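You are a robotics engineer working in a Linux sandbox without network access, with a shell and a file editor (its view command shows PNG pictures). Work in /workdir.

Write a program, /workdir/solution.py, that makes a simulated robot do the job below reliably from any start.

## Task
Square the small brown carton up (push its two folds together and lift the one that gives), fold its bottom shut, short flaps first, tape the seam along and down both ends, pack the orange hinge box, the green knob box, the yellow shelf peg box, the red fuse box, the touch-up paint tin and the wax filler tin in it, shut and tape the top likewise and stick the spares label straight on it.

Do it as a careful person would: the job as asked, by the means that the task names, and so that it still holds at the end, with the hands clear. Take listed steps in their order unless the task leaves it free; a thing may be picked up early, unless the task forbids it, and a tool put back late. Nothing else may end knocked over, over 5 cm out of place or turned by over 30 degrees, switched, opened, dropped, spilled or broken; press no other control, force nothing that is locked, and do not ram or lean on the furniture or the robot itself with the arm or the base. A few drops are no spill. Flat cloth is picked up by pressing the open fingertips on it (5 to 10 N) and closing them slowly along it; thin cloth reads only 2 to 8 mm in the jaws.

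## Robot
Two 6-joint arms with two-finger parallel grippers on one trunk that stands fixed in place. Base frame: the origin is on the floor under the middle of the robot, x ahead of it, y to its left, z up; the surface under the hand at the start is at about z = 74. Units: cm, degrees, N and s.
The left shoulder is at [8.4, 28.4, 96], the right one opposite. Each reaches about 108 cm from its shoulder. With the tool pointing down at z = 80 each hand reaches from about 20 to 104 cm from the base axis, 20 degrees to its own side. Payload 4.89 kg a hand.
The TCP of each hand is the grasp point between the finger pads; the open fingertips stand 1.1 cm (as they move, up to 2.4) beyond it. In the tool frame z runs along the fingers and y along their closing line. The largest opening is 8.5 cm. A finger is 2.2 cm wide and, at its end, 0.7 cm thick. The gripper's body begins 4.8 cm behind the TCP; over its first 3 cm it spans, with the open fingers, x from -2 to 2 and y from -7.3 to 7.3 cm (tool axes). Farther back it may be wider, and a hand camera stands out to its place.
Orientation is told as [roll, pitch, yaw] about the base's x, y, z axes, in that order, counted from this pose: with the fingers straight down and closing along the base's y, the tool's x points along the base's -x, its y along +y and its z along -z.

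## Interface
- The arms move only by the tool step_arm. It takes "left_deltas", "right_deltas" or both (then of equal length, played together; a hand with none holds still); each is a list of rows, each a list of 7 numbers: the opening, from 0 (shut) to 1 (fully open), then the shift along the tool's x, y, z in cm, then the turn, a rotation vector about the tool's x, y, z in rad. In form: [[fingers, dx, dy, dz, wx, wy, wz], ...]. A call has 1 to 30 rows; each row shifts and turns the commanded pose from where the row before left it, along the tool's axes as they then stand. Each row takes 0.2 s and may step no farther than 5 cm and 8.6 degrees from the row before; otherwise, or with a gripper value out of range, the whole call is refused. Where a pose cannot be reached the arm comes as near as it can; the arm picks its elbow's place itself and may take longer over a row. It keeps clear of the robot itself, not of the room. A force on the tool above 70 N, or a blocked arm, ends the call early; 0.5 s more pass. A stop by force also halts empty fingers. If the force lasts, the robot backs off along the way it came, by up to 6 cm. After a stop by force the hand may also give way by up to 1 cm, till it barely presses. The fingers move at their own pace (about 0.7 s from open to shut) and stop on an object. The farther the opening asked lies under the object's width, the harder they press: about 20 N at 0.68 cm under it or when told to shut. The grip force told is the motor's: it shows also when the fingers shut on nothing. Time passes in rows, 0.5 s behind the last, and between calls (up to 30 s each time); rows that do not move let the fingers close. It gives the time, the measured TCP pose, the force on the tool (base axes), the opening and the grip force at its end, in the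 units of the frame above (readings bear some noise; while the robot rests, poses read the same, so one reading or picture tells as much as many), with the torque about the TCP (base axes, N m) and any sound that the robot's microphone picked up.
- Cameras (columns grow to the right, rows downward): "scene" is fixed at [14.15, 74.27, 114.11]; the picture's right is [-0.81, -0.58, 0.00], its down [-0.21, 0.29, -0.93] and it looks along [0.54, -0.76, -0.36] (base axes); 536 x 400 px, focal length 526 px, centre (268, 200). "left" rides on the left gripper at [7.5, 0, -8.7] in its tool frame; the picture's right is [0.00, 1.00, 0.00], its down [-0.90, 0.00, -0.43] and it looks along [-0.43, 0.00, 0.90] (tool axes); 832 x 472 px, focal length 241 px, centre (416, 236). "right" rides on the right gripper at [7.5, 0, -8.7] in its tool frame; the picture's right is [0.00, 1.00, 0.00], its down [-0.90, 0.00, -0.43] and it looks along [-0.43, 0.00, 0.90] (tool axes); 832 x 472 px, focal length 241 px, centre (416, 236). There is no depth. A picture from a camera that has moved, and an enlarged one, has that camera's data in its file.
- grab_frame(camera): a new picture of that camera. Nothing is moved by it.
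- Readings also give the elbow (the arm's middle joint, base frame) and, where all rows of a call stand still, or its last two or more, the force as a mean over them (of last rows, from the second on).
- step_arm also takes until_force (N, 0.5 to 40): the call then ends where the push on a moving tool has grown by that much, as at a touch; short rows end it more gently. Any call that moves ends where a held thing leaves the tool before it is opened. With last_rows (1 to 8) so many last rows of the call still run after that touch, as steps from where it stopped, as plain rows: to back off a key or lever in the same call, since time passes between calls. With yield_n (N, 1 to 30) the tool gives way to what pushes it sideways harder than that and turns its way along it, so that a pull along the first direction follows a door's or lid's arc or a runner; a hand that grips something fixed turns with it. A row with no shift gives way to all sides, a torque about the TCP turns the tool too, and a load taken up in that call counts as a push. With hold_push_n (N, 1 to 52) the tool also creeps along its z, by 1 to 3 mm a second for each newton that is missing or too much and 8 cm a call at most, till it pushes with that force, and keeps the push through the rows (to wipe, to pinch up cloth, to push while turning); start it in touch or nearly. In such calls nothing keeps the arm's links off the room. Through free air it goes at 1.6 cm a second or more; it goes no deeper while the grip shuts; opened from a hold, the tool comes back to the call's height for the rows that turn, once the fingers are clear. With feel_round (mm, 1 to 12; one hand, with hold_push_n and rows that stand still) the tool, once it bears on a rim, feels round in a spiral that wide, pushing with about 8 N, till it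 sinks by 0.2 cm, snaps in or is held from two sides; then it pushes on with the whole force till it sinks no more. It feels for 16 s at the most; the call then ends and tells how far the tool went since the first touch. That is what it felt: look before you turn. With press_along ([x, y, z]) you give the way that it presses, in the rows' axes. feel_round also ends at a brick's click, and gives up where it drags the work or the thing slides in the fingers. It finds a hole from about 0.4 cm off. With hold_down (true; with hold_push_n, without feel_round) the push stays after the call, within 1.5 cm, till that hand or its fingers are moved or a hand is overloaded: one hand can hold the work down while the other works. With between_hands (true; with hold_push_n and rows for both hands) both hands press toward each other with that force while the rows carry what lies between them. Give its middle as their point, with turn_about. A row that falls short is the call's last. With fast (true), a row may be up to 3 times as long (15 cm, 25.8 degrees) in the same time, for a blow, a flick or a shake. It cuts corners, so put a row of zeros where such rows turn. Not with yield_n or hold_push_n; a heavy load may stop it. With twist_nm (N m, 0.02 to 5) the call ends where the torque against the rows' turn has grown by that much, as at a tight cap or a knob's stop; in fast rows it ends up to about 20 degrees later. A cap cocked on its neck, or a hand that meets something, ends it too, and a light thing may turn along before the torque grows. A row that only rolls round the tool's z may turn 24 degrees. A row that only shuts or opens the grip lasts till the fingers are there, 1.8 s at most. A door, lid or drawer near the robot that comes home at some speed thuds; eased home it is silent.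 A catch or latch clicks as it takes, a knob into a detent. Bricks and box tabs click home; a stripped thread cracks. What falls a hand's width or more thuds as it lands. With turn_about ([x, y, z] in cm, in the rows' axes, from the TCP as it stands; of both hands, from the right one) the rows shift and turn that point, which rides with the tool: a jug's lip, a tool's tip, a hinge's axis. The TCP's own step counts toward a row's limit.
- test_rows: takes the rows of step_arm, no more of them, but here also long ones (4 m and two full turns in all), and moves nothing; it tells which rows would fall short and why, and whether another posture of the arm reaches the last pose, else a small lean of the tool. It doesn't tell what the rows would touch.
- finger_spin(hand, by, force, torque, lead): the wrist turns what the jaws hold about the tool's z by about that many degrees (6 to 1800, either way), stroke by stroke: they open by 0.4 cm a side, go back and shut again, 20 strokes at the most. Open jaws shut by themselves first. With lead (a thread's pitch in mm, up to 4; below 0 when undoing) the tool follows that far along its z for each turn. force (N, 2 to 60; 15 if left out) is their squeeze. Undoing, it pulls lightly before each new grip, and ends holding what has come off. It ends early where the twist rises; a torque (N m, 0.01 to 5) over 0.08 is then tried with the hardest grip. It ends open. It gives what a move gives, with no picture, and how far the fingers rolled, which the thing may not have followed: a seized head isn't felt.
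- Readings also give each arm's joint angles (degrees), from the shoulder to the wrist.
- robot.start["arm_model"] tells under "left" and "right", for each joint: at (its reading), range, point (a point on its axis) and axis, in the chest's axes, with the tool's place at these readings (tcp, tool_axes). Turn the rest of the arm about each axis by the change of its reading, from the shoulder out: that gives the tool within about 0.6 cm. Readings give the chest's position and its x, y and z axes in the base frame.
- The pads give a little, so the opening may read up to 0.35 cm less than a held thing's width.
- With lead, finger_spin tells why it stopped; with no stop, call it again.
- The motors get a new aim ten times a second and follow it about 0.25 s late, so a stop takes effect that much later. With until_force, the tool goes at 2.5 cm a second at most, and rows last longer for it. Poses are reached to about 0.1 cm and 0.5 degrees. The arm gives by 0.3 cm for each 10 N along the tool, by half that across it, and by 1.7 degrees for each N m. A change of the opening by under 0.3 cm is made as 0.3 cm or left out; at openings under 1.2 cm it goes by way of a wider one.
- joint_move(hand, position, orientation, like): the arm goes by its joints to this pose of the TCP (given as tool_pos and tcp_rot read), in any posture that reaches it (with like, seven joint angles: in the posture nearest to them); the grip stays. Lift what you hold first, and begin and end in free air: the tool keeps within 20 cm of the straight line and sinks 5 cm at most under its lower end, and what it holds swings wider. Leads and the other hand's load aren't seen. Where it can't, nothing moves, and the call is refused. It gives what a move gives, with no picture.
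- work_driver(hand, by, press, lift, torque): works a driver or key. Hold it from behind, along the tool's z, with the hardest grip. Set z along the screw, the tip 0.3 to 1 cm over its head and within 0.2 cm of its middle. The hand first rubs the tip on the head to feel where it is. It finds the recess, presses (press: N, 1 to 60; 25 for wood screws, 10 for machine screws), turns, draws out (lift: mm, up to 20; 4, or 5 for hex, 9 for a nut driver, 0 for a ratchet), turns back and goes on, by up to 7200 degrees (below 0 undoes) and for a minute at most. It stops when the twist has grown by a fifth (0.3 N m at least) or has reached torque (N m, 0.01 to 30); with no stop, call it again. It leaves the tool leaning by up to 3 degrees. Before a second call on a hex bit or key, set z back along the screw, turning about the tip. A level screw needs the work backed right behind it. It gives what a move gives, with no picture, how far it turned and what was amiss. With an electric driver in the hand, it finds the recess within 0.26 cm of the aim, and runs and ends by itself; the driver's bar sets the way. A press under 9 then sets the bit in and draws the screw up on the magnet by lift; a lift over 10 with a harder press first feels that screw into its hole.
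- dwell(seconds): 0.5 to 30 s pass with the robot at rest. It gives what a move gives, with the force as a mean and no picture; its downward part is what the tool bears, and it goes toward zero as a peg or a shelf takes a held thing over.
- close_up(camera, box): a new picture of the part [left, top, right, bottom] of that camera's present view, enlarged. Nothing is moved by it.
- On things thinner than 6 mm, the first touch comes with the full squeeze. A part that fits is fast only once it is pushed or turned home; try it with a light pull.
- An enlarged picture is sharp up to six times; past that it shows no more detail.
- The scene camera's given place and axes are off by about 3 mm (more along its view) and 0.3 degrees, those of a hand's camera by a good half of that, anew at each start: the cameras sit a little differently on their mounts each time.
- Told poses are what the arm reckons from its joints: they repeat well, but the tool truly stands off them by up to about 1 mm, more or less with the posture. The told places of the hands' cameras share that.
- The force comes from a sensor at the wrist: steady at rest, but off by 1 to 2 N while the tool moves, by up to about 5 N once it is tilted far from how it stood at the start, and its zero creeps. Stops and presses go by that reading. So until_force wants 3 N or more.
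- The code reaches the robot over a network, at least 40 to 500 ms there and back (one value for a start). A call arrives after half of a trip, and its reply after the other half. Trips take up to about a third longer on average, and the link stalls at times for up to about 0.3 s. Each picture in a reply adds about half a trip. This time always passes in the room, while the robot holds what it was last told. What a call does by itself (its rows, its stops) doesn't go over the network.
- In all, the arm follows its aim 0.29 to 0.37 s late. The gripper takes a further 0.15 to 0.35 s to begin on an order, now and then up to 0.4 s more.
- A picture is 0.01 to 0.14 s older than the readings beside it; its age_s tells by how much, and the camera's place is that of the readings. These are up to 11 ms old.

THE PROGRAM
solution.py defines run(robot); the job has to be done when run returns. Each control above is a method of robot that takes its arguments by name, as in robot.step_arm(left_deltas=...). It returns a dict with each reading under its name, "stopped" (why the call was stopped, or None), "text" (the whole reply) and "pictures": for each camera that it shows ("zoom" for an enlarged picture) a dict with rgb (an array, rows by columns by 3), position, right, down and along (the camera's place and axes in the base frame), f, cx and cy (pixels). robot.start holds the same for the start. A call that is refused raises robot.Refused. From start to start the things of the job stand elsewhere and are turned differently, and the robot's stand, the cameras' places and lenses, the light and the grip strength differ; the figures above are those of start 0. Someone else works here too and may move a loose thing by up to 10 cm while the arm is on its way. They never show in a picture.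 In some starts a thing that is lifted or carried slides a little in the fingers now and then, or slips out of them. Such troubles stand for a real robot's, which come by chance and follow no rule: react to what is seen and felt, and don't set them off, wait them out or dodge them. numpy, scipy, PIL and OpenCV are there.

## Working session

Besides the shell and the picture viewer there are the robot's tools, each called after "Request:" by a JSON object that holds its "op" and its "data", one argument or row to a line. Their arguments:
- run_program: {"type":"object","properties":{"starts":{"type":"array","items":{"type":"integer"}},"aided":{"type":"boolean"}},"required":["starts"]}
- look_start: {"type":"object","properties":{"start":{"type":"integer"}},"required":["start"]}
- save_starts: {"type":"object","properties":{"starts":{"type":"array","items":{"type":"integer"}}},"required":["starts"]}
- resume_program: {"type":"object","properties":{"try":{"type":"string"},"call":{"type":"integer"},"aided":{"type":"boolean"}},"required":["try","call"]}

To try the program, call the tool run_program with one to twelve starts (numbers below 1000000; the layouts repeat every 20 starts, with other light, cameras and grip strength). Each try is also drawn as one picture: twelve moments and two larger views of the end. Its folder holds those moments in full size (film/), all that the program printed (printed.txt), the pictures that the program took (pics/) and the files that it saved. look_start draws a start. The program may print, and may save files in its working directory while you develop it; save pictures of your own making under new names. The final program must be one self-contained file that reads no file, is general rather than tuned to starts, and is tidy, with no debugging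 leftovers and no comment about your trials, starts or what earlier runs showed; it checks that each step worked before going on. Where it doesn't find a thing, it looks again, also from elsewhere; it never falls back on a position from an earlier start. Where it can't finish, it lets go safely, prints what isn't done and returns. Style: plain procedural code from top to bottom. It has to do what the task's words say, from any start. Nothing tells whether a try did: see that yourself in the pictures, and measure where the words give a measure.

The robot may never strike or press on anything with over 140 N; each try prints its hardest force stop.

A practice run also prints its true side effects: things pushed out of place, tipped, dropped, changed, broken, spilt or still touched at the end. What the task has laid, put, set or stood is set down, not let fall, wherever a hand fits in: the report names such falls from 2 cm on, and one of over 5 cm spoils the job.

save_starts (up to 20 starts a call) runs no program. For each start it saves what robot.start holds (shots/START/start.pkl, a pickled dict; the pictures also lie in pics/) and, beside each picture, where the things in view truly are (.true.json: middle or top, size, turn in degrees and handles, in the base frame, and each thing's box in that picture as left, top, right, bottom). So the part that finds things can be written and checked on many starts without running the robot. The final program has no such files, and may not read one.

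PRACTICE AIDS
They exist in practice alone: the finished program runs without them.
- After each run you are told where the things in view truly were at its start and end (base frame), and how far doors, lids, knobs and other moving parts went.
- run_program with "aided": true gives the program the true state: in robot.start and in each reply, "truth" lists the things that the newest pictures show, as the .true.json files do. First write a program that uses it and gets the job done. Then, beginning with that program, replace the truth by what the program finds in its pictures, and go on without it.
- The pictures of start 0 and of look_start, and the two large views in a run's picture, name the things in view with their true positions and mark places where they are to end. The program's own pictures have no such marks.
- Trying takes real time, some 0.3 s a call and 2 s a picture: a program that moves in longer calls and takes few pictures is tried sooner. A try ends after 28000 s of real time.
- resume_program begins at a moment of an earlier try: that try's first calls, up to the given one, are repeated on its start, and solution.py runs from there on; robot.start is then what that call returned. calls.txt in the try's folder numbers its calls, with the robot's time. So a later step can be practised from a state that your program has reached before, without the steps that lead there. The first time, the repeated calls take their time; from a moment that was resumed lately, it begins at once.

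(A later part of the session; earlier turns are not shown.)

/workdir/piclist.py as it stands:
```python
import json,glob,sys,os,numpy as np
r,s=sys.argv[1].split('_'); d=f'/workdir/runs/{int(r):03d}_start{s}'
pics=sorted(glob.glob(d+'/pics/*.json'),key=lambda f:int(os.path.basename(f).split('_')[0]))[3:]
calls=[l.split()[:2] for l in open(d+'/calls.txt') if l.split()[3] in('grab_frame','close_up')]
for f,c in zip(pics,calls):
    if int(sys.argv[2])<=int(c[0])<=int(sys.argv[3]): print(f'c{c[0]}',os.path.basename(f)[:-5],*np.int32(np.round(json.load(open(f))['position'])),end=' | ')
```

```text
truly, parts that move: small brown carton back bottom flap turns from 90 (shut) to 0 (open) degrees: 0 at the start, 0 to 90.4 on the way, 90 at the end; small brown carton right bottom flap turns from 90 (shut) to 0 (open) degrees: -0 at the start, -0 to 153.6 on the way, 89.7 at the end; small brown carton back wall turns from 90 (shut) to 0 (open) degrees: 178 at the start, 45 to 178 on the way, 90 at the end; small brown carton front bottom flap turns from 90 (shut) to 0 (open) degrees: 0 at the start, 0 to 90.3 on the way, 90 at the end; small brown carton left bottom flap turns from 90 (shut) to 0 (open) degrees: 0 at the start, 0 to 171 on the way, 89.7 at the end; small brown carton left wall turns from 90 (shut) to 0 (open) degrees: 2 at the start, 2 to 135 on the way, 90 at the end; small brown carton left top flap turns from 90 (shut) to 0 (open) degrees: 0 at the start, 0 to 153 on the way, 89.9 at the end; small brown carton back top flap turns from 90 (shut) to 0 (open) degrees: 0 at the start, 0 to 90.3 on the way, 90.3 at the end
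Trouble at the step 'tape the top': the tape gun slipped out of the fingers.
Trouble at the step 'tape the top': the tape gun slipped out of the fingers.
The carton is packed, taped and labelled.

start 106: the program ran to its end; ended at 1378 s after 725 calls; force stops 0; side effects: none; picture: runs/069_start106/film.png
truly, at the start (base frame, cm): small brown carton middle [67.1, 20.9, 74.2], turned -77.0 degrees; orange hinge box middle [65.2, 51.3, 75.8], turned 40.0 degrees; small brown carton inside top [62.8, 19.9, 81.6], turned -77.0 degrees; green knob box middle [87.7, 30.8, 75.8], turned 20.0 degrees; yellow shelf peg box middle [80.5, 43.9, 75.3], turned -73.0 degrees; red fuse box middle [66.7, 36.1, 75.4], turned -10.0 degrees; touch-up paint tin middle [55.9, 44.1, 76.0], turned -96.0 degrees; wax filler tin middle [81.2, 58.7, 75.2], turned 90.0 degrees; spares label middle [61.5, -30.6, 81.5], turned -129.0 degrees; small brown carton back bottom flap middle [61.7, 4.9, 75.1], turned to 0.0 degrees (shut 90.0, open 0.0); small brown carton back wall middle [70.3, 6.8, 75.1], turned to 178.0 degrees (shut 90.0, open 0.0); small brown carton front bottom flap middle [58.6, 19.0, 74.2], turned to 0.0 degrees (shut 90.0, open 0.0); small brown carton left bottom flap middle [58.2, 22.3, 74.8], turned to 0.0 degrees (shut 90.0, open 0.0); blue tape gun middle [69.2, -16.1, 76.9], turned 2.0 degrees; small brown carton back top flap middle [78.8, 8.7, 75.1], turned to 0.0 degrees (shut 90.0, open 0.0); small brown carton left wall middle [66.4, 24.1, 74.8], turned to 2.0 degrees (shut 90.0, open 0.0)
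truly, at the end (base frame, cm): small brown carton middle [77.3, 7.5, 79.2], turned -90.0 degrees; spares label middle [66.3, 7.1, 84.5], turned 0.0 degrees; small brown carton left top flap middle [69.9, 14.5, 83.9], turned to 89.9 degrees (shut 90.0, open 0.0); label dispenser middle [62.6, -31.6, 77.7], turned -128.0 degrees; small brown carton left wall middle [69.9, 18.2, 79.2], turned to 90.1 degrees (shut 90.0, open 0.0); small brown carton back top flap middle [66.1, 7.5, 84.3], turned to 90.3 degrees (shut 90.0, open 0.0); blue tape gun middle [69.1, -15.9, 76.9], turned 3.0 degrees; small brown carton right top flap middle [69.9, 0.5, 83.9], turned to 89.9 degrees (shut 90.0, open 0.0); small brown carton front top flap middle [73.6, 7.5, 84.3], turned to 90.2 degrees (shut 90.0, open 0.0); small brown carton right wall middle [69.9, -3.2, 79.2], turned to 90.1 degrees (shut 90.0, open 0.0); small brown carton back wall middle [62.5, 7.5, 79.2], turned to 89.9 degrees (shut 90.0, open 0.0)
truly, parts that move: small brown carton back bottom flap turns from 90 (shut) to 0 (open) degrees: 0 at the start, 0 to 90.3 on the way, 90 at the end; small brown carton back wall turns from 90 (shut) to 0 (open) degrees: 178 at the start, 45 to 178 on the way, 89.9 at the end; small brown carton front bottom flap turns from 90 (shut) to 0 (open) degrees: 0 at the start, 0 to 90.3 on the way, 90 at the end; small brown carton left bottom flap turns from 90 (shut) to 0 (open) degrees: 0 at the start, 0 to 169.9 on the way, 89.7 at the end; small brown carton back top flap turns from 90 (shut) to 0 (open) degrees: 0 at the start, -0.8 to 90.3 on the way, 90.3 at the end; small brown carton left wall turns from 90 (shut) to 0 (open) degrees: 2 at the start, 2 to 135 on the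 way, 90.1 at the end; small brown carton left top flap turns from 90 (shut) to 0 (open) degrees: 0 at the start, 0 to 153 on the way, 89.9 at the end; small brown carton right wall turns from 90 (shut) to 0 (open) degrees: 2 at the start, 2 to 92.1 on the way, 90.1 at the end
Trouble at the step 'pack it': the wax filler tin slipped out of the fingers.
Trouble at the step 'pack it': the green knob box slipped out of the fingers.
Trouble at the step 'tape the top': the tape gun slipped out of the fingers.
The carton is packed, taped and labelled.

start 107: the program ran to its end; ended at 1224 s after 650 calls; force stops 0; side effects: none; picture: runs/069_start107/film.png
truly, at the start (base frame, cm): small brown carton middle [61.6, 15.7, 74.2], turned -87.0 degrees; orange hinge box middle [52.3, 42.0, 75.8], turned -4.0 degrees; small brown carton inside top [57.2, 15.5, 81.6], turned -87.0 degrees; green knob box middle [73.0, 43.8, 75.8], turned 26.0 degrees; yellow shelf peg box middle [82.8, -3.8, 75.3], turned -104.0 degrees; red fuse box middle [68.1, 34.7, 75.4], turned -1.0 degrees; touch-up paint tin middle [84.5, 9.7, 76.0], turned -86.0 degrees; wax filler tin middle [86.3, 36.2, 75.2], turned -140.0 degrees; spares label middle [66.3, -49.1, 81.5], turned -101.0 degrees; small brown carton back bottom flap middle [53.5, 0.8, 75.1], turned to 0.0 degrees (shut 90.0, open 0.0); small brown carton back wall middle [62.3, 1.2, 75.1], turned to 178.0 degrees (shut 90.0, open 0.0); small brown carton left wall middle [61.5, 19.0, 74.8], turned to 2.0 degrees (shut 90.0, open 0.0); small brown carton left top flap middle [69.8, 19.3, 74.8], turned to 0.0 degrees (shut 90.0, open 0.0); small brown carton left bottom flap middle [53.1, 18.6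, 74.8], turned to 0.0 degrees (shut 90.0, open 0.0); small brown carton back top flap middle [71.0, 1.6, 75.1], turned to 0.0 degrees (shut 90.0, open 0.0); small brown carton front top flap middle [70.4, 16.1, 74.2], turned to 0.0 degrees (shut 90.0, open 0.0)
truly, at the end (base frame, cm): small brown carton middle [72.6, 2.8, 79.2], turned -90.0 degrees; spares label middle [61.7, 2.6, 84.5], turned 0.0 degrees; small brown carton right top flap middle [65.1, -4.1, 83.9], turned to 89.9 degrees (shut 90.0, open 0.0); small brown carton left top flap middle [65.1, 9.9, 83.9], turned to 89.9 degrees (shut 90.0, open 0.0); small brown carton right wall middle [65.0, -7.8, 79.2], turned to 90.1 degrees (shut 90.0, open 0.0); small brown carton left wall middle [65.2, 13.5, 79.2], turned to 90.1 degrees (shut 90.0, open 0.0); small brown carton back top flap middle [61.4, 2.9, 84.3], turned to 90.3 degrees (shut 90.0, open 0.0); blue tape gun middle [72.6, -32.8, 76.9], turned -6.0 degrees; small brown carton front top flap middle [68.9, 2.8, 84.3], turned to 90.2 degrees (shut 90.0, open 0.0); small brown carton back wall middle [57.7, 2.9, 79.2], turned to 89.9 degrees (shut 90.0, open 0.0); label dispenser middle [67.8, -49.4, 77.7], turned -101.0 degrees
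truly, parts that move: small brown carton back bottom flap turns from 90 (shut) to 0 (open) degrees: 0 at the start, 0 to 90.3 on the way, 90 at the end; small brown carton back wall turns from 90 (shut) to 0 (open) degrees: 178 at the start, 45 to 178 on the way, 89.9 at the end; small brown carton left wall turns from 90 (shut) to 0 (open) degrees: 2 at the start, 2 to 135 on the way, 90.1 at the end; small brown carton left top flap turns from 90 (shut) to 0 (open) degrees: 0 at the start, 0 to 153 on the way, 89.9 at the end; small brown carton left bottom flap turns from 90 (shut) to 0 (open) degrees: 0 at the start, 0 to 155.5 on the way, 89.7 at the end; small brown carton back top flap turns from 90 (shut) to 0 (open) degrees: 0 at the start, 0 to 90.3 on the way, 90.3 at the end; small brown carton front top flap turns from 90 (shut) to 0 (open) degrees: 0 at the start, -0.7 to 90.3 on the way, 90.2 at the end; small brown carton front bottom flap turns from 90 (shut) to 0 (open) degrees: 0 at the start, 0 to 90.4 on the way, 90 at the end
The carton is packed, taped and labelled.

start 108: the program ran to its end; ended at 1134 s after 659 calls; force stops 0; side effects: none; picture: runs/069_start108/film.png
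truly, at the start (base frame, cm): small brown carton middle [61.6, 12.3, 74.2], turned -70.0 degrees; orange hinge box middle [83.7, 29.5, 75.8], turned -4.0 degrees; small brown carton inside top [57.4, 10.8, 81.6], turned -70.0 degrees; green knob box middle [72.1, 40.7, 75.8], turned -144.0 degrees; yellow shelf peg box middle [73.3, 31.9, 75.3], turned 74.0 degrees; red fuse box middle [78.5, 18.7, 75.4], turned 141.0 degrees; touch-up paint tin middle [92.0, 39.8, 76.0], turned 67.0 degrees; wax filler tin middle [61.3, 35.8, 75.2], turned 28.0 degrees; spares label middle [72.8, -48.5, 81.5], turned -118.0 degrees; small brown carton back bottom flap middle [58.3, -4.3, 75.1], turned to 0.0 degrees (shut 90.0, open 0.0); small brown carton back wall middle [66.6, -1.3, 75.1], turned to 178.0 degrees (shut 90.0, open 0.0); blue tape gun middle [70.0, -27.4, 76.9], turned 8.0 degrees; small brown carton back top flap middle [74.8, 1.7, 75.1], turned to 0.0 degrees (shut 90.0, open 0.0); small brown carton front bottom flap middle [53.3, 9.3, 74.2], turned to 0.0 degrees (shut 90.0, open 0.0); small brown carton left top flap middle [68.3, 18.3, 74.8], turned to 0.0 degrees (shut 90.0, open 0.0); small brown carton left bottom flap middle [52.6, 12.5, 74.8], turned to 0.0 degrees (shut 90.0, open 0.0)
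truly, at the end (base frame, cm): small brown carton middle [77.4, 2.8, 79.2], turned -91.0 degrees; spares label middle [66.6, 2.8, 84.5], turned 0.0 degrees; small brown carton right top flap middle [70.0, -4.1, 83.9], turned to 89.8 degrees (shut 90.0, open 0.0); small brown carton left top flap middle [70.1, 9.9, 83.9], turned to 89.8 degrees (shut 90.0, open 0.0); blue tape gun middle [69.8, -27.3, 76.9], turned 8.0 degrees; small brown carton right wall middle [69.9, -7.8, 79.2], turned to 90.3 degrees (shut 90.0, open 0.0); small brown carton left wall middle [70.1, 13.6, 79.2], turned to 90.3 degrees (shut 90.0, open 0.0); small brown carton back top flap middle [66.3, 3.0, 84.3], turned to 90.1 degrees (shut 90.0, open 0.0); small brown carton front top flap middle [73.8, 2.8, 84.3], turned to 90.1 degrees (shut 90.0, open 0.0); small brown carton back wall middle [62.6, 3.1, 79.2], turned to 89.7 degrees (shut 90.0, open 0.0)
truly, parts that move: small brown carton back bottom flap turns from 90 (shut) to 0 (open) degrees: 0 at the start, 0 to 90.3 on the way, 90 at the end; small brown carton back wall turns from 90 (shut) to 0 (open) degrees: 178 at the start, 45 to 178 on the way, 89.7 at the end; small brown carton back top flap turns from 90 (shut) to 0 (open) degrees: 0 at the start, -0.5 to 90.3 on the way, 90.1 at the end; small brown carton front bottom flap turns from 90 (shut) to 0 (open) degrees: 0 at the start, 0 to 90.3 on the way, 90 at the end; small brown carton left top flap turns from 90 (shut) to 0 (open) degrees: 0 at the start, 0 to 152.9 on the way, 89.8 at the end; small brown carton left bottom flap turns from 90 (shut) to 0 (open) degrees: 0 at the start, 0 to 161.5 on the way, 89.7 at the end; small brown carton left wall turns from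 90 (shut) to 0 (open) degrees: 2 at the start, 2 to 135 on the way, 90.3 at the end; small brown carton right bottom flap turns from 90 (shut) to 0 (open) degrees: -0 at the start, -0 to 163.4 on the way, 89.9 at the end
The carton is packed, taped and labelled.

start 109: the program ran to its end; ended at 1324 s after 717 calls; force stops 0; side effects: none; picture: runs/069_start109/film.png
truly, at the start (base frame, cm): small brown carton middle [68.5, 10.2, 74.2], turned -90.0 degrees; orange hinge box middle [60.4, 40.9, 75.8], turned -101.0 degrees; small brown carton inside top [64.0, 10.2, 81.6], turned -90.0 degrees; green knob box middle [89.0, 30.9, 75.8], turned -44.0 degrees; yellow shelf peg box middle [55.1, 26.2, 75.3], turned -156.0 degrees; red fuse box middle [73.9, 25.6, 75.4], turned 44.0 degrees; touch-up paint tin middle [74.0, 43.2, 76.0], turned -168.0 degrees; wax filler tin middle [75.6, 35.8, 75.2], turned 65.0 degrees; spares label middle [74.2, -39.5, 81.5], turned -90.0 degrees; small brown carton back bottom flap middle [59.7, -4.3, 75.1], turned to 0.0 degrees (shut 90.0, open 0.0); small brown carton back wall middle [68.5, -4.3, 75.1], turned to 178.0 degrees (shut 90.0, open 0.0); small brown carton front bottom flap middle [59.7, 10.2, 74.2], turned to 0.0 degrees (shut 90.0, open 0.0); small brown carton left bottom flap middle [60.1, 13.5, 74.8], turned to 0.0 degrees (shut 90.0, open 0.0); small brown carton back top flap middle [77.3, -4.3, 75.1], turned to 0.0 degrees (shut 90.0, open 0.0); small brown carton left wall middle [68.5, 13.5, 74.8], turned to 2.0 degrees (shut 90.0, open 0.0); blue tape gun middle [71.3, -25.1, 76.9], turned 2.0 degrees
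truly, at the end (base frame, cm): small brown carton middle [77.2, 2.6, 79.2], turned -90.0 degrees; spares label middle [66.4, 2.4, 84.5], turned 1.0 degrees; small brown carton right top flap middle [69.9, -4.3, 83.9], turned to 90.0 degrees (shut 90.0, open 0.0); small brown carton left top flap middle [69.7, 9.7, 83.9], turned to 89.9 degrees (shut 90.0, open 0.0); small brown carton right wall middle [69.8, -8.0, 79.2], turned to 90.6 degrees (shut 90.0, open 0.0); blue tape gun middle [71.5, -25.1, 76.9], turned 2.0 degrees; small brown carton left wall middle [69.8, 13.4, 79.2], turned to 90.6 degrees (shut 90.0, open 0.0); small brown carton back top flap middle [66.1, 2.8, 84.3], turned to 90.3 degrees (shut 90.0, open 0.0); small brown carton front top flap middle [73.6, 2.6, 84.3], turned to 90.2 degrees (shut 90.0, open 0.0); label dispenser middle [75.7, -39.5, 77.7], turned -90.0 degrees; small brown carton back wall middle [62.4, 2.7, 79.2], turned to 89.4 degrees (shut 90.0, open 0.0)
truly, parts that move: small brown carton back bottom flap turns from 90 (shut) to 0 (open) degrees: 0 at the start, 0 to 90.3 on the way, 90 at the end; small brown carton back wall turns from 90 (shut) to 0 (open) degrees: 178 at the start, 45 to 178 on the way, 89.4 at the end; small brown carton front bottom flap turns from 90 (shut) to 0 (open) degrees: 0 at the start, 0 to 90.4 on the way, 90 at the end; small brown carton left bottom flap turns from 90 (shut) to 0 (open) degrees: 0 at the start, 0 to 156.9 on the way, 89.7 at the end; small brown carton back top flap turns from 90 (shut) to 0 (open) degrees: 0 at the start, 0 to 90.3 on the way, 90.3 at the end; small brown carton left wall turns from 90 (shut) to 0 (open) degrees: 2 at the start, 2 to 135 on the way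, 90.6 at the end; small brown carton left top flap turns from 90 (shut) to 0 (open) degrees: 0 at the start, 0 to 153 on the way, 89.9 at the end; small brown carton front top flap turns from 90 (shut) to 0 (open) degrees: 0 at the start, -0.8 to 90.3 on the way, 90.2 at the end
Trouble at the step 'pack it': the red fuse box slipped out of the fingers.
The carton is packed, taped and labelled.

start 110: the program ran to its end; ended at 1268 s after 704 calls; force stops 0; side effects: none; picture: runs/069_start110/film.png
truly, at the start (base frame, cm): small brown carton middle [63.9, 11.9, 74.2], turned -87.0 degrees; orange hinge box middle [53.5, 41.4, 75.8], turned 161.0 degrees; small brown carton inside top [59.5, 11.6, 81.6], turned -87.0 degrees; green knob box middle [75.7, 40.5, 75.8], turned -26.0 degrees; yellow shelf peg box middle [66.4, 39.9, 75.3], turned -136.0 degrees; red fuse box middle [82.3, 21.9, 75.4], turned 40.0 degrees; touch-up paint tin middle [81.6, 14.8, 76.0], turned 179.0 degrees; wax filler tin middle [72.2, 58.0, 75.2], turned -155.0 degrees; spares label middle [79.8, -38.1, 81.5], turned -85.0 degrees; small brown carton back bottom flap middle [56.1, -3.1, 75.1], turned to 0.0 degrees (shut 90.0, open 0.0); small brown carton back wall middle [64.8, -2.6, 75.1], turned to 178.0 degrees (shut 90.0, open 0.0); blue tape gun middle [68.3, -23.4, 76.9], turned 0.0 degrees; small brown carton back top flap middle [73.5, -2.0, 75.1], turned to 0.0 degrees (shut 90.0, open 0.0); small brown carton front bottom flap middle [55.2, 11.4, 74.2], turned to 0.0 degrees (shut 90.0, open 0.0); small brown carton left bottom flap middle [55.4, 14.7, 74.8], turned to 0.0 degrees (shut 90.0, open 0.0); small brown carton left wall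 middle [63.7, 15.2, 74.8], turned to 2.0 degrees (shut 90.0, open 0.0)
truly, at the end (base frame, cm): small brown carton middle [72.5, 2.7, 79.2], turned -89.0 degrees; spares label middle [61.7, 2.7, 84.5], turned 1.0 degrees; small brown carton right top flap middle [65.2, -4.2, 83.9], turned to 89.9 degrees (shut 90.0, open 0.0); small brown carton left top flap middle [64.9, 9.8, 83.9], turned to 89.9 degrees (shut 90.0, open 0.0); blue tape gun middle [68.4, -23.6, 76.9], turned 0.0 degrees; small brown carton right wall middle [65.2, -7.9, 79.2], turned to 91.3 degrees (shut 90.0, open 0.0); small brown carton left wall middle [65.0, 13.5, 79.2], turned to 91.3 degrees (shut 90.0, open 0.0); small brown carton back top flap middle [61.3, 2.9, 84.3], turned to 90.2 degrees (shut 90.0, open 0.0); small brown carton front top flap middle [68.8, 2.7, 84.3], turned to 90.1 degrees (shut 90.0, open 0.0); small brown carton back wall middle [57.7, 2.9, 79.2], turned to 88.7 degrees (shut 90.0, open 0.0); label dispenser middle [81.3, -38.0, 77.7], turned -85.0 degrees
truly, parts that move: small brown carton back bottom flap turns from 90 (shut) to 0 (open) degrees: 0 at the start, 0 to 90.3 on the way, 90 at the end; small brown carton back wall turns from 90 (shut) to 0 (open) degrees: 178 at the start, 45 to 178 on the way, 88.7 at the end; small brown carton back top flap turns from 90 (shut) to 0 (open) degrees: 0 at the start, -0.9 to 90.3 on the way, 90.2 at the end; small brown carton front bottom flap turns from 90 (shut) to 0 (open) degrees: 0 at the start, 0 to 90.3 on the way, 90 at the end; small brown carton left bottom flap turns from 90 (shut) to 0 (open) degrees: 0 at the start, 0 to 163 on the way, 89.7 at the end; small brown carton left wall turns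 from 90 (shut) to 0 (open) degrees: 2 at the start, 2 to 135 on the way, 91.3 at the end; small brown carton left top flap turns from 90 (shut) to 0 (open) degrees: 0 at the start, 0 to 153.1 on the way, 89.9 at the end; small brown carton front top flap turns from 90 (shut) to 0 (open) degrees: 0 at the start, -0.3 to 90.3 on the way, 90.1 at the end
Trouble at the step 'pack it': the orange hinge box slipped out of the fingers.
The carton is packed, taped and labelled.

start 111: the program ran to its end; ended at 1413 s after 644 calls; force stops 0; side effects: none; picture: runs/069_start111/film.png
truly, at the start (base frame, cm): small brown carton middle [72.1, 3.6, 74.2], turned -83.0 degrees; orange hinge box middle [69.3, 29.6, 75.8], turned -65.0 degrees; small brown carton inside top [67.7, 3.1, 81.6], turned -83.0 degrees; green knob box middle [87.6, 36.4, 75.8], turned -102.0 degrees; yellow shelf peg box middle [79.6, 38.3, 75.3], turned 142.0 degrees; red fuse box middle [98.0, 27.5, 75.4], turned 36.0 degrees; touch-up paint tin middle [88.8, 22.5, 76.0], turned -40.0 degrees; wax filler tin middle [98.6, 17.3, 75.2], turned -92.0 degrees; spares label middle [93.6, -47.8, 81.5], turned -75.0 degrees; small brown carton back bottom flap middle [65.1, -11.8, 75.1], turned to 0.0 degrees (shut 90.0, open 0.0); small brown carton right bottom flap middle [65.9, -15.0, 74.4], turned to -0.0 degrees (shut 90.0, open 0.0); small brown carton left bottom flap middle [63.4, 5.9, 74.8], turned to 0.0 degrees (shut 90.0, open 0.0); small brown carton back wall middle [73.8, -10.8, 75.1], turned to 178.0 degrees (shut 90.0, open 0.0); small brown carton left wall middle [71.7, 6.9, 74.8], turned to 2.0 degrees (shut 90.0, open 0.0); small brown carton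 front bottom flap middle [63.4, 2.6, 74.2], turned to 0.0 degrees (shut 90.0, open 0.0); small brown carton left top flap middle [80.0, 7.8, 74.8], turned to 0.0 degrees (shut 90.0, open 0.0)
truly, at the end (base frame, cm): small brown carton middle [81.4, 2.8, 79.2], turned -89.0 degrees; spares label middle [70.6, 2.3, 84.5], turned 1.0 degrees; small brown carton right top flap middle [74.2, -4.1, 83.9], turned to 89.9 degrees (shut 90.0, open 0.0); small brown carton left top flap middle [73.9, 9.9, 83.9], turned to 89.9 degrees (shut 90.0, open 0.0); small brown carton right wall middle [74.1, -7.8, 79.2], turned to 90.9 degrees (shut 90.0, open 0.0); small brown carton back top flap middle [70.3, 3.0, 84.3], turned to 90.2 degrees (shut 90.0, open 0.0); small brown carton left wall middle [73.9, 13.6, 79.2], turned to 90.9 degrees (shut 90.0, open 0.0); small brown carton front top flap middle [77.8, 2.8, 84.3], turned to 90.1 degrees (shut 90.0, open 0.0); small brown carton back wall middle [66.6, 2.9, 79.2], turned to 89.1 degrees (shut 90.0, open 0.0)
truly, parts that move: small brown carton back bottom flap turns from 90 (shut) to 0 (open) degrees: 0 at the start, 0 to 90.3 on the way, 90 at the end; small brown carton right bottom flap turns from 90 (shut) to 0 (open) degrees: -0 at the start, -0 to 170.7 on the way, 89.7 at the end; small brown carton left bottom flap turns from 90 (shut) to 0 (open) degrees: 0 at the start, 0 to 156.7 on the way, 89.7 at the end; small brown carton back wall turns from 90 (shut) to 0 (open) degrees: 178 at the start, 45 to 178 on the way, 89.1 at the end; small brown carton left wall turns from 90 (shut) to 0 (open) degrees: 2 at the start, 2 to 135 on the way, 90.9 at the end; small brown carton front bottom flap turns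 from 90 (shut) to 0 (open) degrees: 0 at the start, 0 to 90.4 on the way, 90 at the end; small brown carton left top flap turns from 90 (shut) to 0 (open) degrees: 0 at the start, 0 to 152.9 on the way, 89.9 at the end; small brown carton back top flap turns from 90 (shut) to 0 (open) degrees: 0 at the start, 0 to 90.3 on the way, 90.2 at the end
The carton is packed, taped and labelled.

start 112: the program ran to its end; ended at 1131 s after 664 calls; force stops 0; side effects: none; picture: runs/069_start112/film.png
truly, at the start (base frame, cm): small brown carton middle [60.5, 1.1, 74.2], turned -105.0 degrees; orange hinge box middle [58.0, 44.4, 75.8], turned 56.0 degrees; small brown carton inside top [56.2, 2.3, 81.6], turned -105.0 degrees; green knob box middle [78.7, 26.2, 75.8], turned -70.0 degrees; yellow shelf peg box middle [75.6, 36.0, 75.3], turned -41.0 degrees; red fuse box middle [65.7, 22.1, 75.4], turned 33.0 degrees; touch-up paint tin middle [81.9, 10.3, 76.0], turned -94.0 degrees; wax filler tin middle [62.3, 31.2, 75.2], turned 149.0 degrees; spares label middle [81.1, -45.9, 81.5], turned -69.0 degrees; small brown carton back wall middle [56.7, -12.9, 75.1], turned to 178.0 degrees (shut 90.0, open 0.0); small brown carton back bottom flap middle [48.3, -10.5, 75.1], turned to 0.0 degrees (shut 90.0, open 0.0); small brown carton right bottom flap middle [47.8, -13.8, 74.4], turned to -0.0 degrees (shut 90.0, open 0.0); small brown carton back top flap middle [65.1, -15.2, 75.1], turned to 0.0 degrees (shut 90.0, open 0.0); small brown carton front bottom flap middle [52.1, 3.4, 74.2], turned to 0.0 degrees (shut 90.0, open 0.0); small brown carton left wall middle [61.4, 4.3, 74.8], turned to 2.0 degrees (shut 90.0, open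 0.0); small brown carton left bottom flap middle [53.3, 6.5, 74.8], turned to 0.0 degrees (shut 90.0, open 0.0)
truly, at the end (base frame, cm): small brown carton middle [72.3, 2.9, 79.2], turned -90.0 degrees; spares label middle [61.4, 2.7, 84.5], turned 1.0 degrees; small brown carton right top flap middle [64.9, -4.0, 83.9], turned to 89.8 degrees (shut 90.0, open 0.0); small brown carton left top flap middle [64.8, 9.9, 83.9], turned to 89.8 degrees (shut 90.0, open 0.0); small brown carton right wall middle [64.8, -7.7, 79.2], turned to 90.5 degrees (shut 90.0, open 0.0); blue tape gun middle [70.3, -28.3, 76.9], turned 0.0 degrees; small brown carton left wall middle [64.8, 13.6, 79.2], turned to 90.5 degrees (shut 90.0, open 0.0); small brown carton back top flap middle [61.1, 3.0, 84.3], turned to 90.1 degrees (shut 90.0, open 0.0); small brown carton front top flap middle [68.6, 2.9, 84.3], turned to 90.2 degrees (shut 90.0, open 0.0); small brown carton back wall middle [57.4, 3.0, 79.2], turned to 89.5 degrees (shut 90.0, open 0.0)
truly, parts that move: small brown carton back wall turns from 90 (shut) to 0 (open) degrees: 178 at the start, 45 to 178 on the way, 89.5 at the end; small brown carton back bottom flap turns from 90 (shut) to 0 (open) degrees: 0 at the start, 0 to 90.3 on the way, 90 at the end; small brown carton right bottom flap turns from 90 (shut) to 0 (open) degrees: -0 at the start, -0 to 159.9 on the way, 89.7 at the end; small brown carton back top flap turns from 90 (shut) to 0 (open) degrees: 0 at the start, 0 to 90.3 on the way, 90.1 at the end; small brown carton front bottom flap turns from 90 (shut) to 0 (open) degrees: 0 at the start, 0 to 90.3 on the way, 90 at the end; small brown carton left wall turns from 90 (shut) to 0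 (open) degrees: 2 at the start, 2 to 135 on the way, 90.5 at the end; small brown carton left bottom flap turns from 90 (shut) to 0 (open) degrees: 0 at the start, 0 to 166.5 on the way, 89.7 at the end; small brown carton left top flap turns from 90 (shut) to 0 (open) degrees: 0 at the start, 0 to 153.1 on the way, 89.8 at the end
The carton is packed, taped and labelled.

start 113: the program ran to its end; ended at 2288 s after 1300 calls; force stops 1, the hardest at 72 N; side effects: none; picture: runs/069_start113/film.png
truly, at the start (base frame, cm): small brown carton middle [75.7, 15.8, 74.2], turned -64.0 degrees; orange hinge box middle [92.5, 55.6, 75.8], turned -13.0 degrees; small brown carton inside top [71.7, 13.9, 81.6], turned -64.0 degrees; green knob box middle [78.0, 38.7, 75.8], turned -25.0 degrees; yellow shelf peg box middle [93.4, 21.1, 75.3], turned -13.0 degrees; red fuse box middle [92.7, 29.6, 75.4], turned -66.0 degrees; touch-up paint tin middle [65.8, 32.4, 76.0], turned -48.0 degrees; wax filler tin middle [90.1, 46.5, 75.2], turned -169.0 degrees; spares label middle [94.5, -33.6, 81.5], turned -100.0 degrees; small brown carton back bottom flap middle [74.2, -1.0, 75.1], turned to 0.0 degrees (shut 90.0, open 0.0); small brown carton left bottom flap middle [66.7, 15.1, 74.8], turned to 0.0 degrees (shut 90.0, open 0.0); small brown carton right bottom flap middle [76.0, -3.8, 74.4], turned to -0.0 degrees (shut 90.0, open 0.0); small brown carton left wall middle [74.2, 18.8, 74.8], turned to 2.0 degrees (shut 90.0, open 0.0); small brown carton front bottom flap middle [67.8, 12.0, 74.2], turned to 0.0 degrees (shut 90.0, open 0.0); blue tape gun middle [79.6, -18.5, 76.9], turned -9.0 degrees; small brown carton left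 top flap middle [81.7, 22.5, 74.8], turned to 0.0 degrees (shut 90.0, open 0.0)
truly, at the end (base frame, cm): small brown carton middle [65.2, 4.1, 79.2], turned 97.0 degrees; orange hinge box middle [69.0, 4.0, 76.5], turned -79.0 degrees; yellow shelf peg box middle [75.1, -2.2, 76.0], turned -87.0 degrees; red fuse box middle [76.4, 5.5, 79.5], turned 96.0 degrees; touch-up paint tin middle [70.6, 4.5, 80.3], turned -126.0 degrees; spares label middle [94.5, -33.6, 81.5], turned -100.0 degrees; small brown carton right top flap middle [71.6, 11.7, 84.1], turned to 86.5 degrees (shut 90.0, open 0.0); small brown carton front top flap middle [66.7, 4.2, 87.7], turned to 24.8 degrees (shut 90.0, open 0.0); small brown carton left top flap middle [73.5, -2.2, 84.2], turned to 85.4 degrees (shut 90.0, open 0.0); small brown carton right wall middle [71.3, 15.4, 79.2], turned to 91.3 degrees (shut 90.0, open 0.0); small brown carton left wall middle [73.9, -5.8, 79.2], turned to 91.3 degrees (shut 90.0, open 0.0); small brown carton back top flap middle [81.4, 5.7, 87.7], turned to -23.2 degrees (shut 90.0, open 0.0); blue tape gun middle [79.6, -18.8, 76.9], turned -10.0 degrees; small brown carton right bottom flap middle [71.6, 11.7, 74.6], turned to 89.7 degrees (shut 90.0, open 0.0)
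truly, parts that move: small brown carton back bottom flap turns from 90 (shut) to 0 (open) degrees: 0 at the start, 0 to 90.3 on the way, 90 at the end; small brown carton left bottom flap turns from 90 (shut) to 0 (open) degrees: 0 at the start, 0 to 163.6 on the way, 89.7 at the end; small brown carton right bottom flap turns from 90 (shut) to 0 (open) degrees: -0 at the start, -0 to 163.4 on the way, 89.7 at the end; small brown carton left wall turns from 90 (shut) to 0 (open) degrees: 2 at the start, 2 to 135 on the way, 91.3 at the end; small brown carton front bottom flap turns from 90 (shut) to 0 (open) degrees: 0 at the start, 0 to 90.3 on the way, 89.9 at the end; small brown carton left top flap turns from 90 (shut) to 0 (open) degrees: 0 at the start, 0 to 153 on the way, 85.4 at the end; small brown carton back wall turns from 90 (shut) to 0 (open) degrees: 178 at the start, 45 to 178 on the way, 88.7 at the end; small brown carton back top flap turns from 90 (shut) to 0 (open) degrees: 0 at the start, -37.4 to 0.4 on the way, -23.2 at the end
Trouble at the step 'pack it': the red fuse box slipped out of the fingers.
Trouble at the step 'pack it': the red fuse box could not be picked up.
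Trouble at the step 'pack it': the red fuse box could not be picked up.
Trouble at the step 'pack it': the red fuse box could not be picked up.
Trouble at the step 'pack it': the red fuse box could not be picked up.
Trouble at the step 'pack it': the red fuse box could not be picked up.
Trouble at the step 'pack it': the red fuse box could not be picked up.
Trouble at the step 'pack it': a hand did not get to its place (stopped in row 3 (left hand): the force on the tool passed its limit at 72 N (the readings are from after the stop); the commanded pose is now the measured one).
Trouble at the step 'pack it': the touch-up paint tin slipped out of the fingers.
Trouble at the step 'tape the top': the long flaps would not lie flat.
Trouble at the step 'tape the top': the long flaps would not lie flat.
Trouble at the step 'tape the top': the long flaps would not lie flat.
Trouble at the step 'tape the top': the long flaps would not lie flat.
Trouble at the step 'tape the top': the long flaps would not lie flat.
Trouble at the step 'tape the top': the long flaps would not lie flat.
Trouble at the step 'tape the top': the long flaps would not lie flat.
Trouble at the step 'tape the top': the long flaps would not lie flat.
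Not done: tape the top; stick the label on.

start 114: the program ran to its end; ended at 1238 s after 653 calls; force stops 0; side effects: none; picture: runs/069_start114/film.png
truly, at the start (base frame, cm): small brown carton middle [68.5, 19.4, 74.2], turned -75.0 degrees; orange hinge box middle [92.6, 39.8, 75.8], turned -120.0 degrees; small brown carton inside top [64.2, 18.2, 81.6], turned -75.0 degrees; green knob box middle [75.1, 46.4, 75.8], turned 102.0 degrees; yellow shelf peg box middle [68.5, 38.7, 75.3], turned 5.0 degrees; red fuse box middle [89.1, 22.3, 75.4], turned 97.0 degrees; touch-up paint tin middle [81.3, 37.6, 76.0], turned -142.0 degrees; wax filler tin middle [88.2, 55.5, 75.2], turned 39.0 degrees; spares label middle [66.3, -30.7, 81.5], turned -103.0 degrees; small brown carton back bottom flap middle [63.8, 3.1, 75.1], turned to 0.0 degrees (shut 90.0, open 0.0); blue tape gun middle [74.1, -15.3, 76.9], turned 3.0 degrees; small brown carton back wall middle [72.2, 5.4, 75.1], turned to 178.0 degrees (shut 90.0, open 0.0); label dispenser middle [67.7, -31.1, 77.7], turned -103.0 degrees; small brown carton front bottom flap middle [60.0, 17.1, 74.2], turned to 0.0 degrees (shut 90.0, open 0.0); small brown carton left bottom flap middle [59.5, 20.4, 74.8], turned to 0.0 degrees (shut 90.0, open 0.0); small brown carton back top flap middle [80.7, 7.7, 75.1], turned to 0.0 degrees (shut 90.0, open 0.0)
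truly, at the end (base frame, cm): small brown carton middle [77.1, 6.9, 79.2], turned -90.0 degrees; spares label middle [66.2, 6.8, 84.5], turned 1.0 degrees; small brown carton left top flap middle [69.6, 13.9, 83.9], turned to 89.9 degrees (shut 90.0, open 0.0); small brown carton left wall middle [69.6, 17.6, 79.2], turned to 91.0 degrees (shut 90.0, open 0.0); label dispenser middle [67.7, -31.1, 77.7], turned -103.0 degrees; small brown carton back top flap middle [65.9, 7.1, 84.3], turned to 90.3 degrees (shut 90.0, open 0.0); small brown carton right top flap middle [69.8, 0.0, 83.9], turned to 89.9 degrees (shut 90.0, open 0.0); small brown carton front top flap middle [73.4, 6.8, 84.3], turned to 90.2 degrees (shut 90.0, open 0.0); small brown carton right wall middle [69.7, -3.7, 79.2], turned to 91.0 degrees (shut 90.0, open 0.0); blue tape gun middle [74.4, -15.3, 76.9], turned 3.0 degrees; small brown carton back wall middle [62.3, 7.0, 79.2], turned to 89.0 degrees (shut 90.0, open 0.0)
truly, parts that move: small brown carton back bottom flap turns from 90 (shut) to 0 (open) degrees: 0 at the start, 0 to 90.3 on the way, 90 at the end; small brown carton back wall turns from 90 (shut) to 0 (open) degrees: 178 at the start, 45 to 178 on the way, 89 at the end; small brown carton front bottom flap turns from 90 (shut) to 0 (open) degrees: 0 at the start, 0 to 90.3 on the way, 90 at the end; small brown carton left bottom flap turns from 90 (shut) to 0 (open) degrees: 0 at the start, 0 to 169.4 on the way, 89.7 at the end; small brown carton back top flap turns from 90 (shut) to 0 (open) degrees: 0 at the start, -0.4 to 90.3 on the way, 90.3 at the end; small brown carton left wall turns from 90 (shut) to 0 (open) degrees: 2 at the start, 2 to 135 on the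 way, 91 at the end; small brown carton left top flap turns from 90 (shut) to 0 (open) degrees: 0 at the start, 0 to 153 on the way, 89.9 at the end; small brown carton front top flap turns from 90 (shut) to 0 (open) degrees: 0 at the start, -0.1 to 90.3 on the way, 90.2 at the end
The carton is packed, taped and labelled.
```

```bash
cd /workdir && cp solution.py final_069.py && cp -r src src_069
python3 piclist.py 69_104 255 340; echo; python3 piclist.py 69_113 330 1000
```

```text
c256 299_left 61 32 130 | c259 302_left 77 45 91 | c271 315_left 70 27 117 | c272 316_right 70 -21 117 | c274 318_right 70 -28 125 | c276 320_left 61 32 130 | c278 323_left 47 42 126 | c280 325_left 69 12 124 | c282 327_left 69 50 122 | c284 329_left 57 -4 130 | c286 331_left 61 32 130 | c288 333_left 47 42 126 | c290 335_left 69 12 124 | c292 337_left 69 50 122 | c294 339_left 57 -4 130 | c300 346_left 70 27 117 | c301 347_right 70 -21 117 | c303 349_right 70 -28 125 | c305 351_left 61 32 129 | c307 353_left 47 42 125 | c309 355_left 70 12 123 | c311 357_left 69 50 122 | c313 360_left 57 -4 130 | c315 362_left 61 32 130 | c317 364_left 47 42 125 | c319 366_left 69 12 124 | c321 368_left 69 50 122 | c323 370_left 57 -4 130 | c329 376_left 70 27 117 | c330 377_right 70 -21 117 | c332 380_right 70 -28 125 | c334 382_left 61 32 129 | c336 384_left 47 42 125 | c338 386_left 69 12 124 | c340 388_left 69 50 121 | 
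c333 378_left 90 37 95 | c340 385_right 74 -28 125 | c350 396_left 74 28 117 | c351 397_right 74 -20 117 | c353 399_right 74 -28 125 | c355 401_left 61 32 130 | c357 403_left 47 42 126 | c361 407_left 92 24 90 | c366 412_left 79 18 97 | c369 416_left 61 32 130 | c371 418_left 47 42 126 | c374 421_left 83 15 97 | c378 425_left 79 19 97 | c383 430_left 91 25 89 | c388 435_left 79 18 97 | c393 441_left 91 25 90 | c398 446_left 79 18 97 | c403 451_left 91 25 90 | c408 456_left 79 18 97 | c416 465_left 74 28 117 | c417 466_right 74 -20 117 | c419 468_right 74 -28 125 | c421 470_left 61 32 130 | c425 474_left 92 24 89 | c430 479_left 79 18 97 | c433 482_left 61 32 130 | c435 484_left 47 42 126 | c438 487_left 83 15 97 | c442 492_left 79 19 97 | c447 497_left 91 25 90 | c452 502_left 79 18 97 | c457 507_left 91 24 90 | c462 512_left 79 18 97 | c466 517_left 82 15 97 | c470 521_left 79 19 97 | c478 529_left 74 28 117 | c479 530_right 74 -20 117 | c481 532_right 74 -28 125 | c483 534_left 61 32 130 | c487 538_left 92 25 90 | c492 543_left 79 19 97 | c495 547_left 61 32 130 | c497 549_left 47 42 125 | c500 552_left 83 15 97 | c504 556_left 79 19 97 | c509 561_left 91 25 89 | c514 566_left 79 18 97 | c519 571_left 91 25 89 | c524 577_left 79 18 97 | c529 582_left 91 24 90 | c534 587_left 79 18 97 | c542 595_left 74 28 117 | c543 596_right 74 -20 117 | c545 598_right 74 -28 125 | c547 600_left 61 32 130 | c549 602_left 47 42 126 | c553 607_left 92 24 90 | c558 612_left 79 18 97 | c568 622_left 79 18 97 | c578 632_left 79 18 97 | c583 637_left 91 24 90 | c588 643_left 77 18 95 | c592 647_left 79 17 97 | c597 652_left 91 24 88 | c602 657_left 77 18 95 | c606 661_left 79 17 98 | c614 669_left 74 28 117 | c615 670_right 74 -20 117 | c617 672_right 74 -28 125 | c619 674_left 61 32 130 |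 c621 676_left 47 42 126 | c624 680_left 91 24 90 | c629 685_left 80 17 97 | c633 689_left 79 17 97 | c636 692_left 61 32 130 | c638 694_left 47 42 125 | c640 696_left 69 12 124 | c642 698_left 69 50 122 | c645 701_left 80 17 97 | c650 706_left 91 24 89 | c655 711_left 77 18 95 | c659 716_left 79 17 97 | c664 721_left 91 24 89 | c669 726_left 77 18 95 | c673 730_left 79 17 97 | c681 738_left 74 28 117 | c682 739_right 74 -20 117 | c684 741_right 74 -28 125 | c686 743_left 61 32 130 | c688 745_left 47 42 126 | c690 747_left 69 12 124 | c692 749_left 69 50 122 | c695 752_left 80 18 97 | c698 756_left 61 32 130 | c700 758_left 47 42 126 | c703 761_left 91 24 89 | c708 766_left 77 18 95 | c712 770_left 79 17 97 | c717 775_left 91 24 88 | c722 780_left 77 18 95 | c726 784_left 79 17 97 | c731 789_left 91 24 90 | c736 795_left 77 18 95 | c740 799_left 79 17 97 | c748 807_left 74 28 117 | c749 808_right 74 -20 117 | c751 810_right 74 -28 125 | c753 812_left 61 32 130 | c755 814_left 47 42 126 | c757 816_left 69 12 123 | c759 818_left 70 50 122 | c762 821_left 80 18 97 | c765 824_left 62 32 130 | c767 826_left 48 42 126 | c769 828_left 69 12 124 | c771 830_left 69 50 122 | c774 833_left 80 17 97 | c784 844_left 80 18 97 | c787 847_left 61 32 130 | c789 849_left 47 42 126 | c791 851_left 69 12 124 | c793 853_left 69 50 122 | c796 856_left 80 18 97 | c807 867_left 75 28 117 | c808 868_right 75 -20 117 | c810 870_right 76 -26 125 | c812 872_left 62 32 130 | c814 874_left 47 42 126 | c816 876_left 70 12 124 | c818 878_left 69 50 122 | c821 881_left 83 19 95 | c835 896_left 75 28 95 | c842 903_right 77 -26 125 | c853 914_left 58 32 96 | c859 920_right 74 -25 125 | c868 930_left 74 30 117 | c869 931_right 74 -17 117 | c871 933_right 74 -25 125 | c873 935_left 61 32 130 | c876 938_left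 58 33 96 | c882 944_right 74 -26 125 | c891 953_left 74 30 117 | c892 954_right 74 -17 117 | c904 966_left 74 30 117 | c905 967_right 74 -17 117 | c910 972_left 74 30 117 | c911 973_right 74 -17 117 | c916 979_left 74 30 117 | c917 980_right 74 -17 117 | c930 993_left 74 30 115 | c931 994_right 74 -17 115 | c941 1004_left 74 28 115 | c942 1005_right 74 -20 115 | c945 1008_right 59 -17 95 | c952 1015_left 74 28 115 | c955 1018_zoom 74 28 115 | c957 1020_zoom 74 28 115 | c978 1042_right 59 -17 95 | c981 1045_left 74 28 115 | c982 1046_right 74 -20 115 | c985 1049_right 59 -17 95 | c992 1056_left 74 28 115 | c995 1059_zoom 74 28 115 | c997 1061_zoom 74 28 115 | 
```

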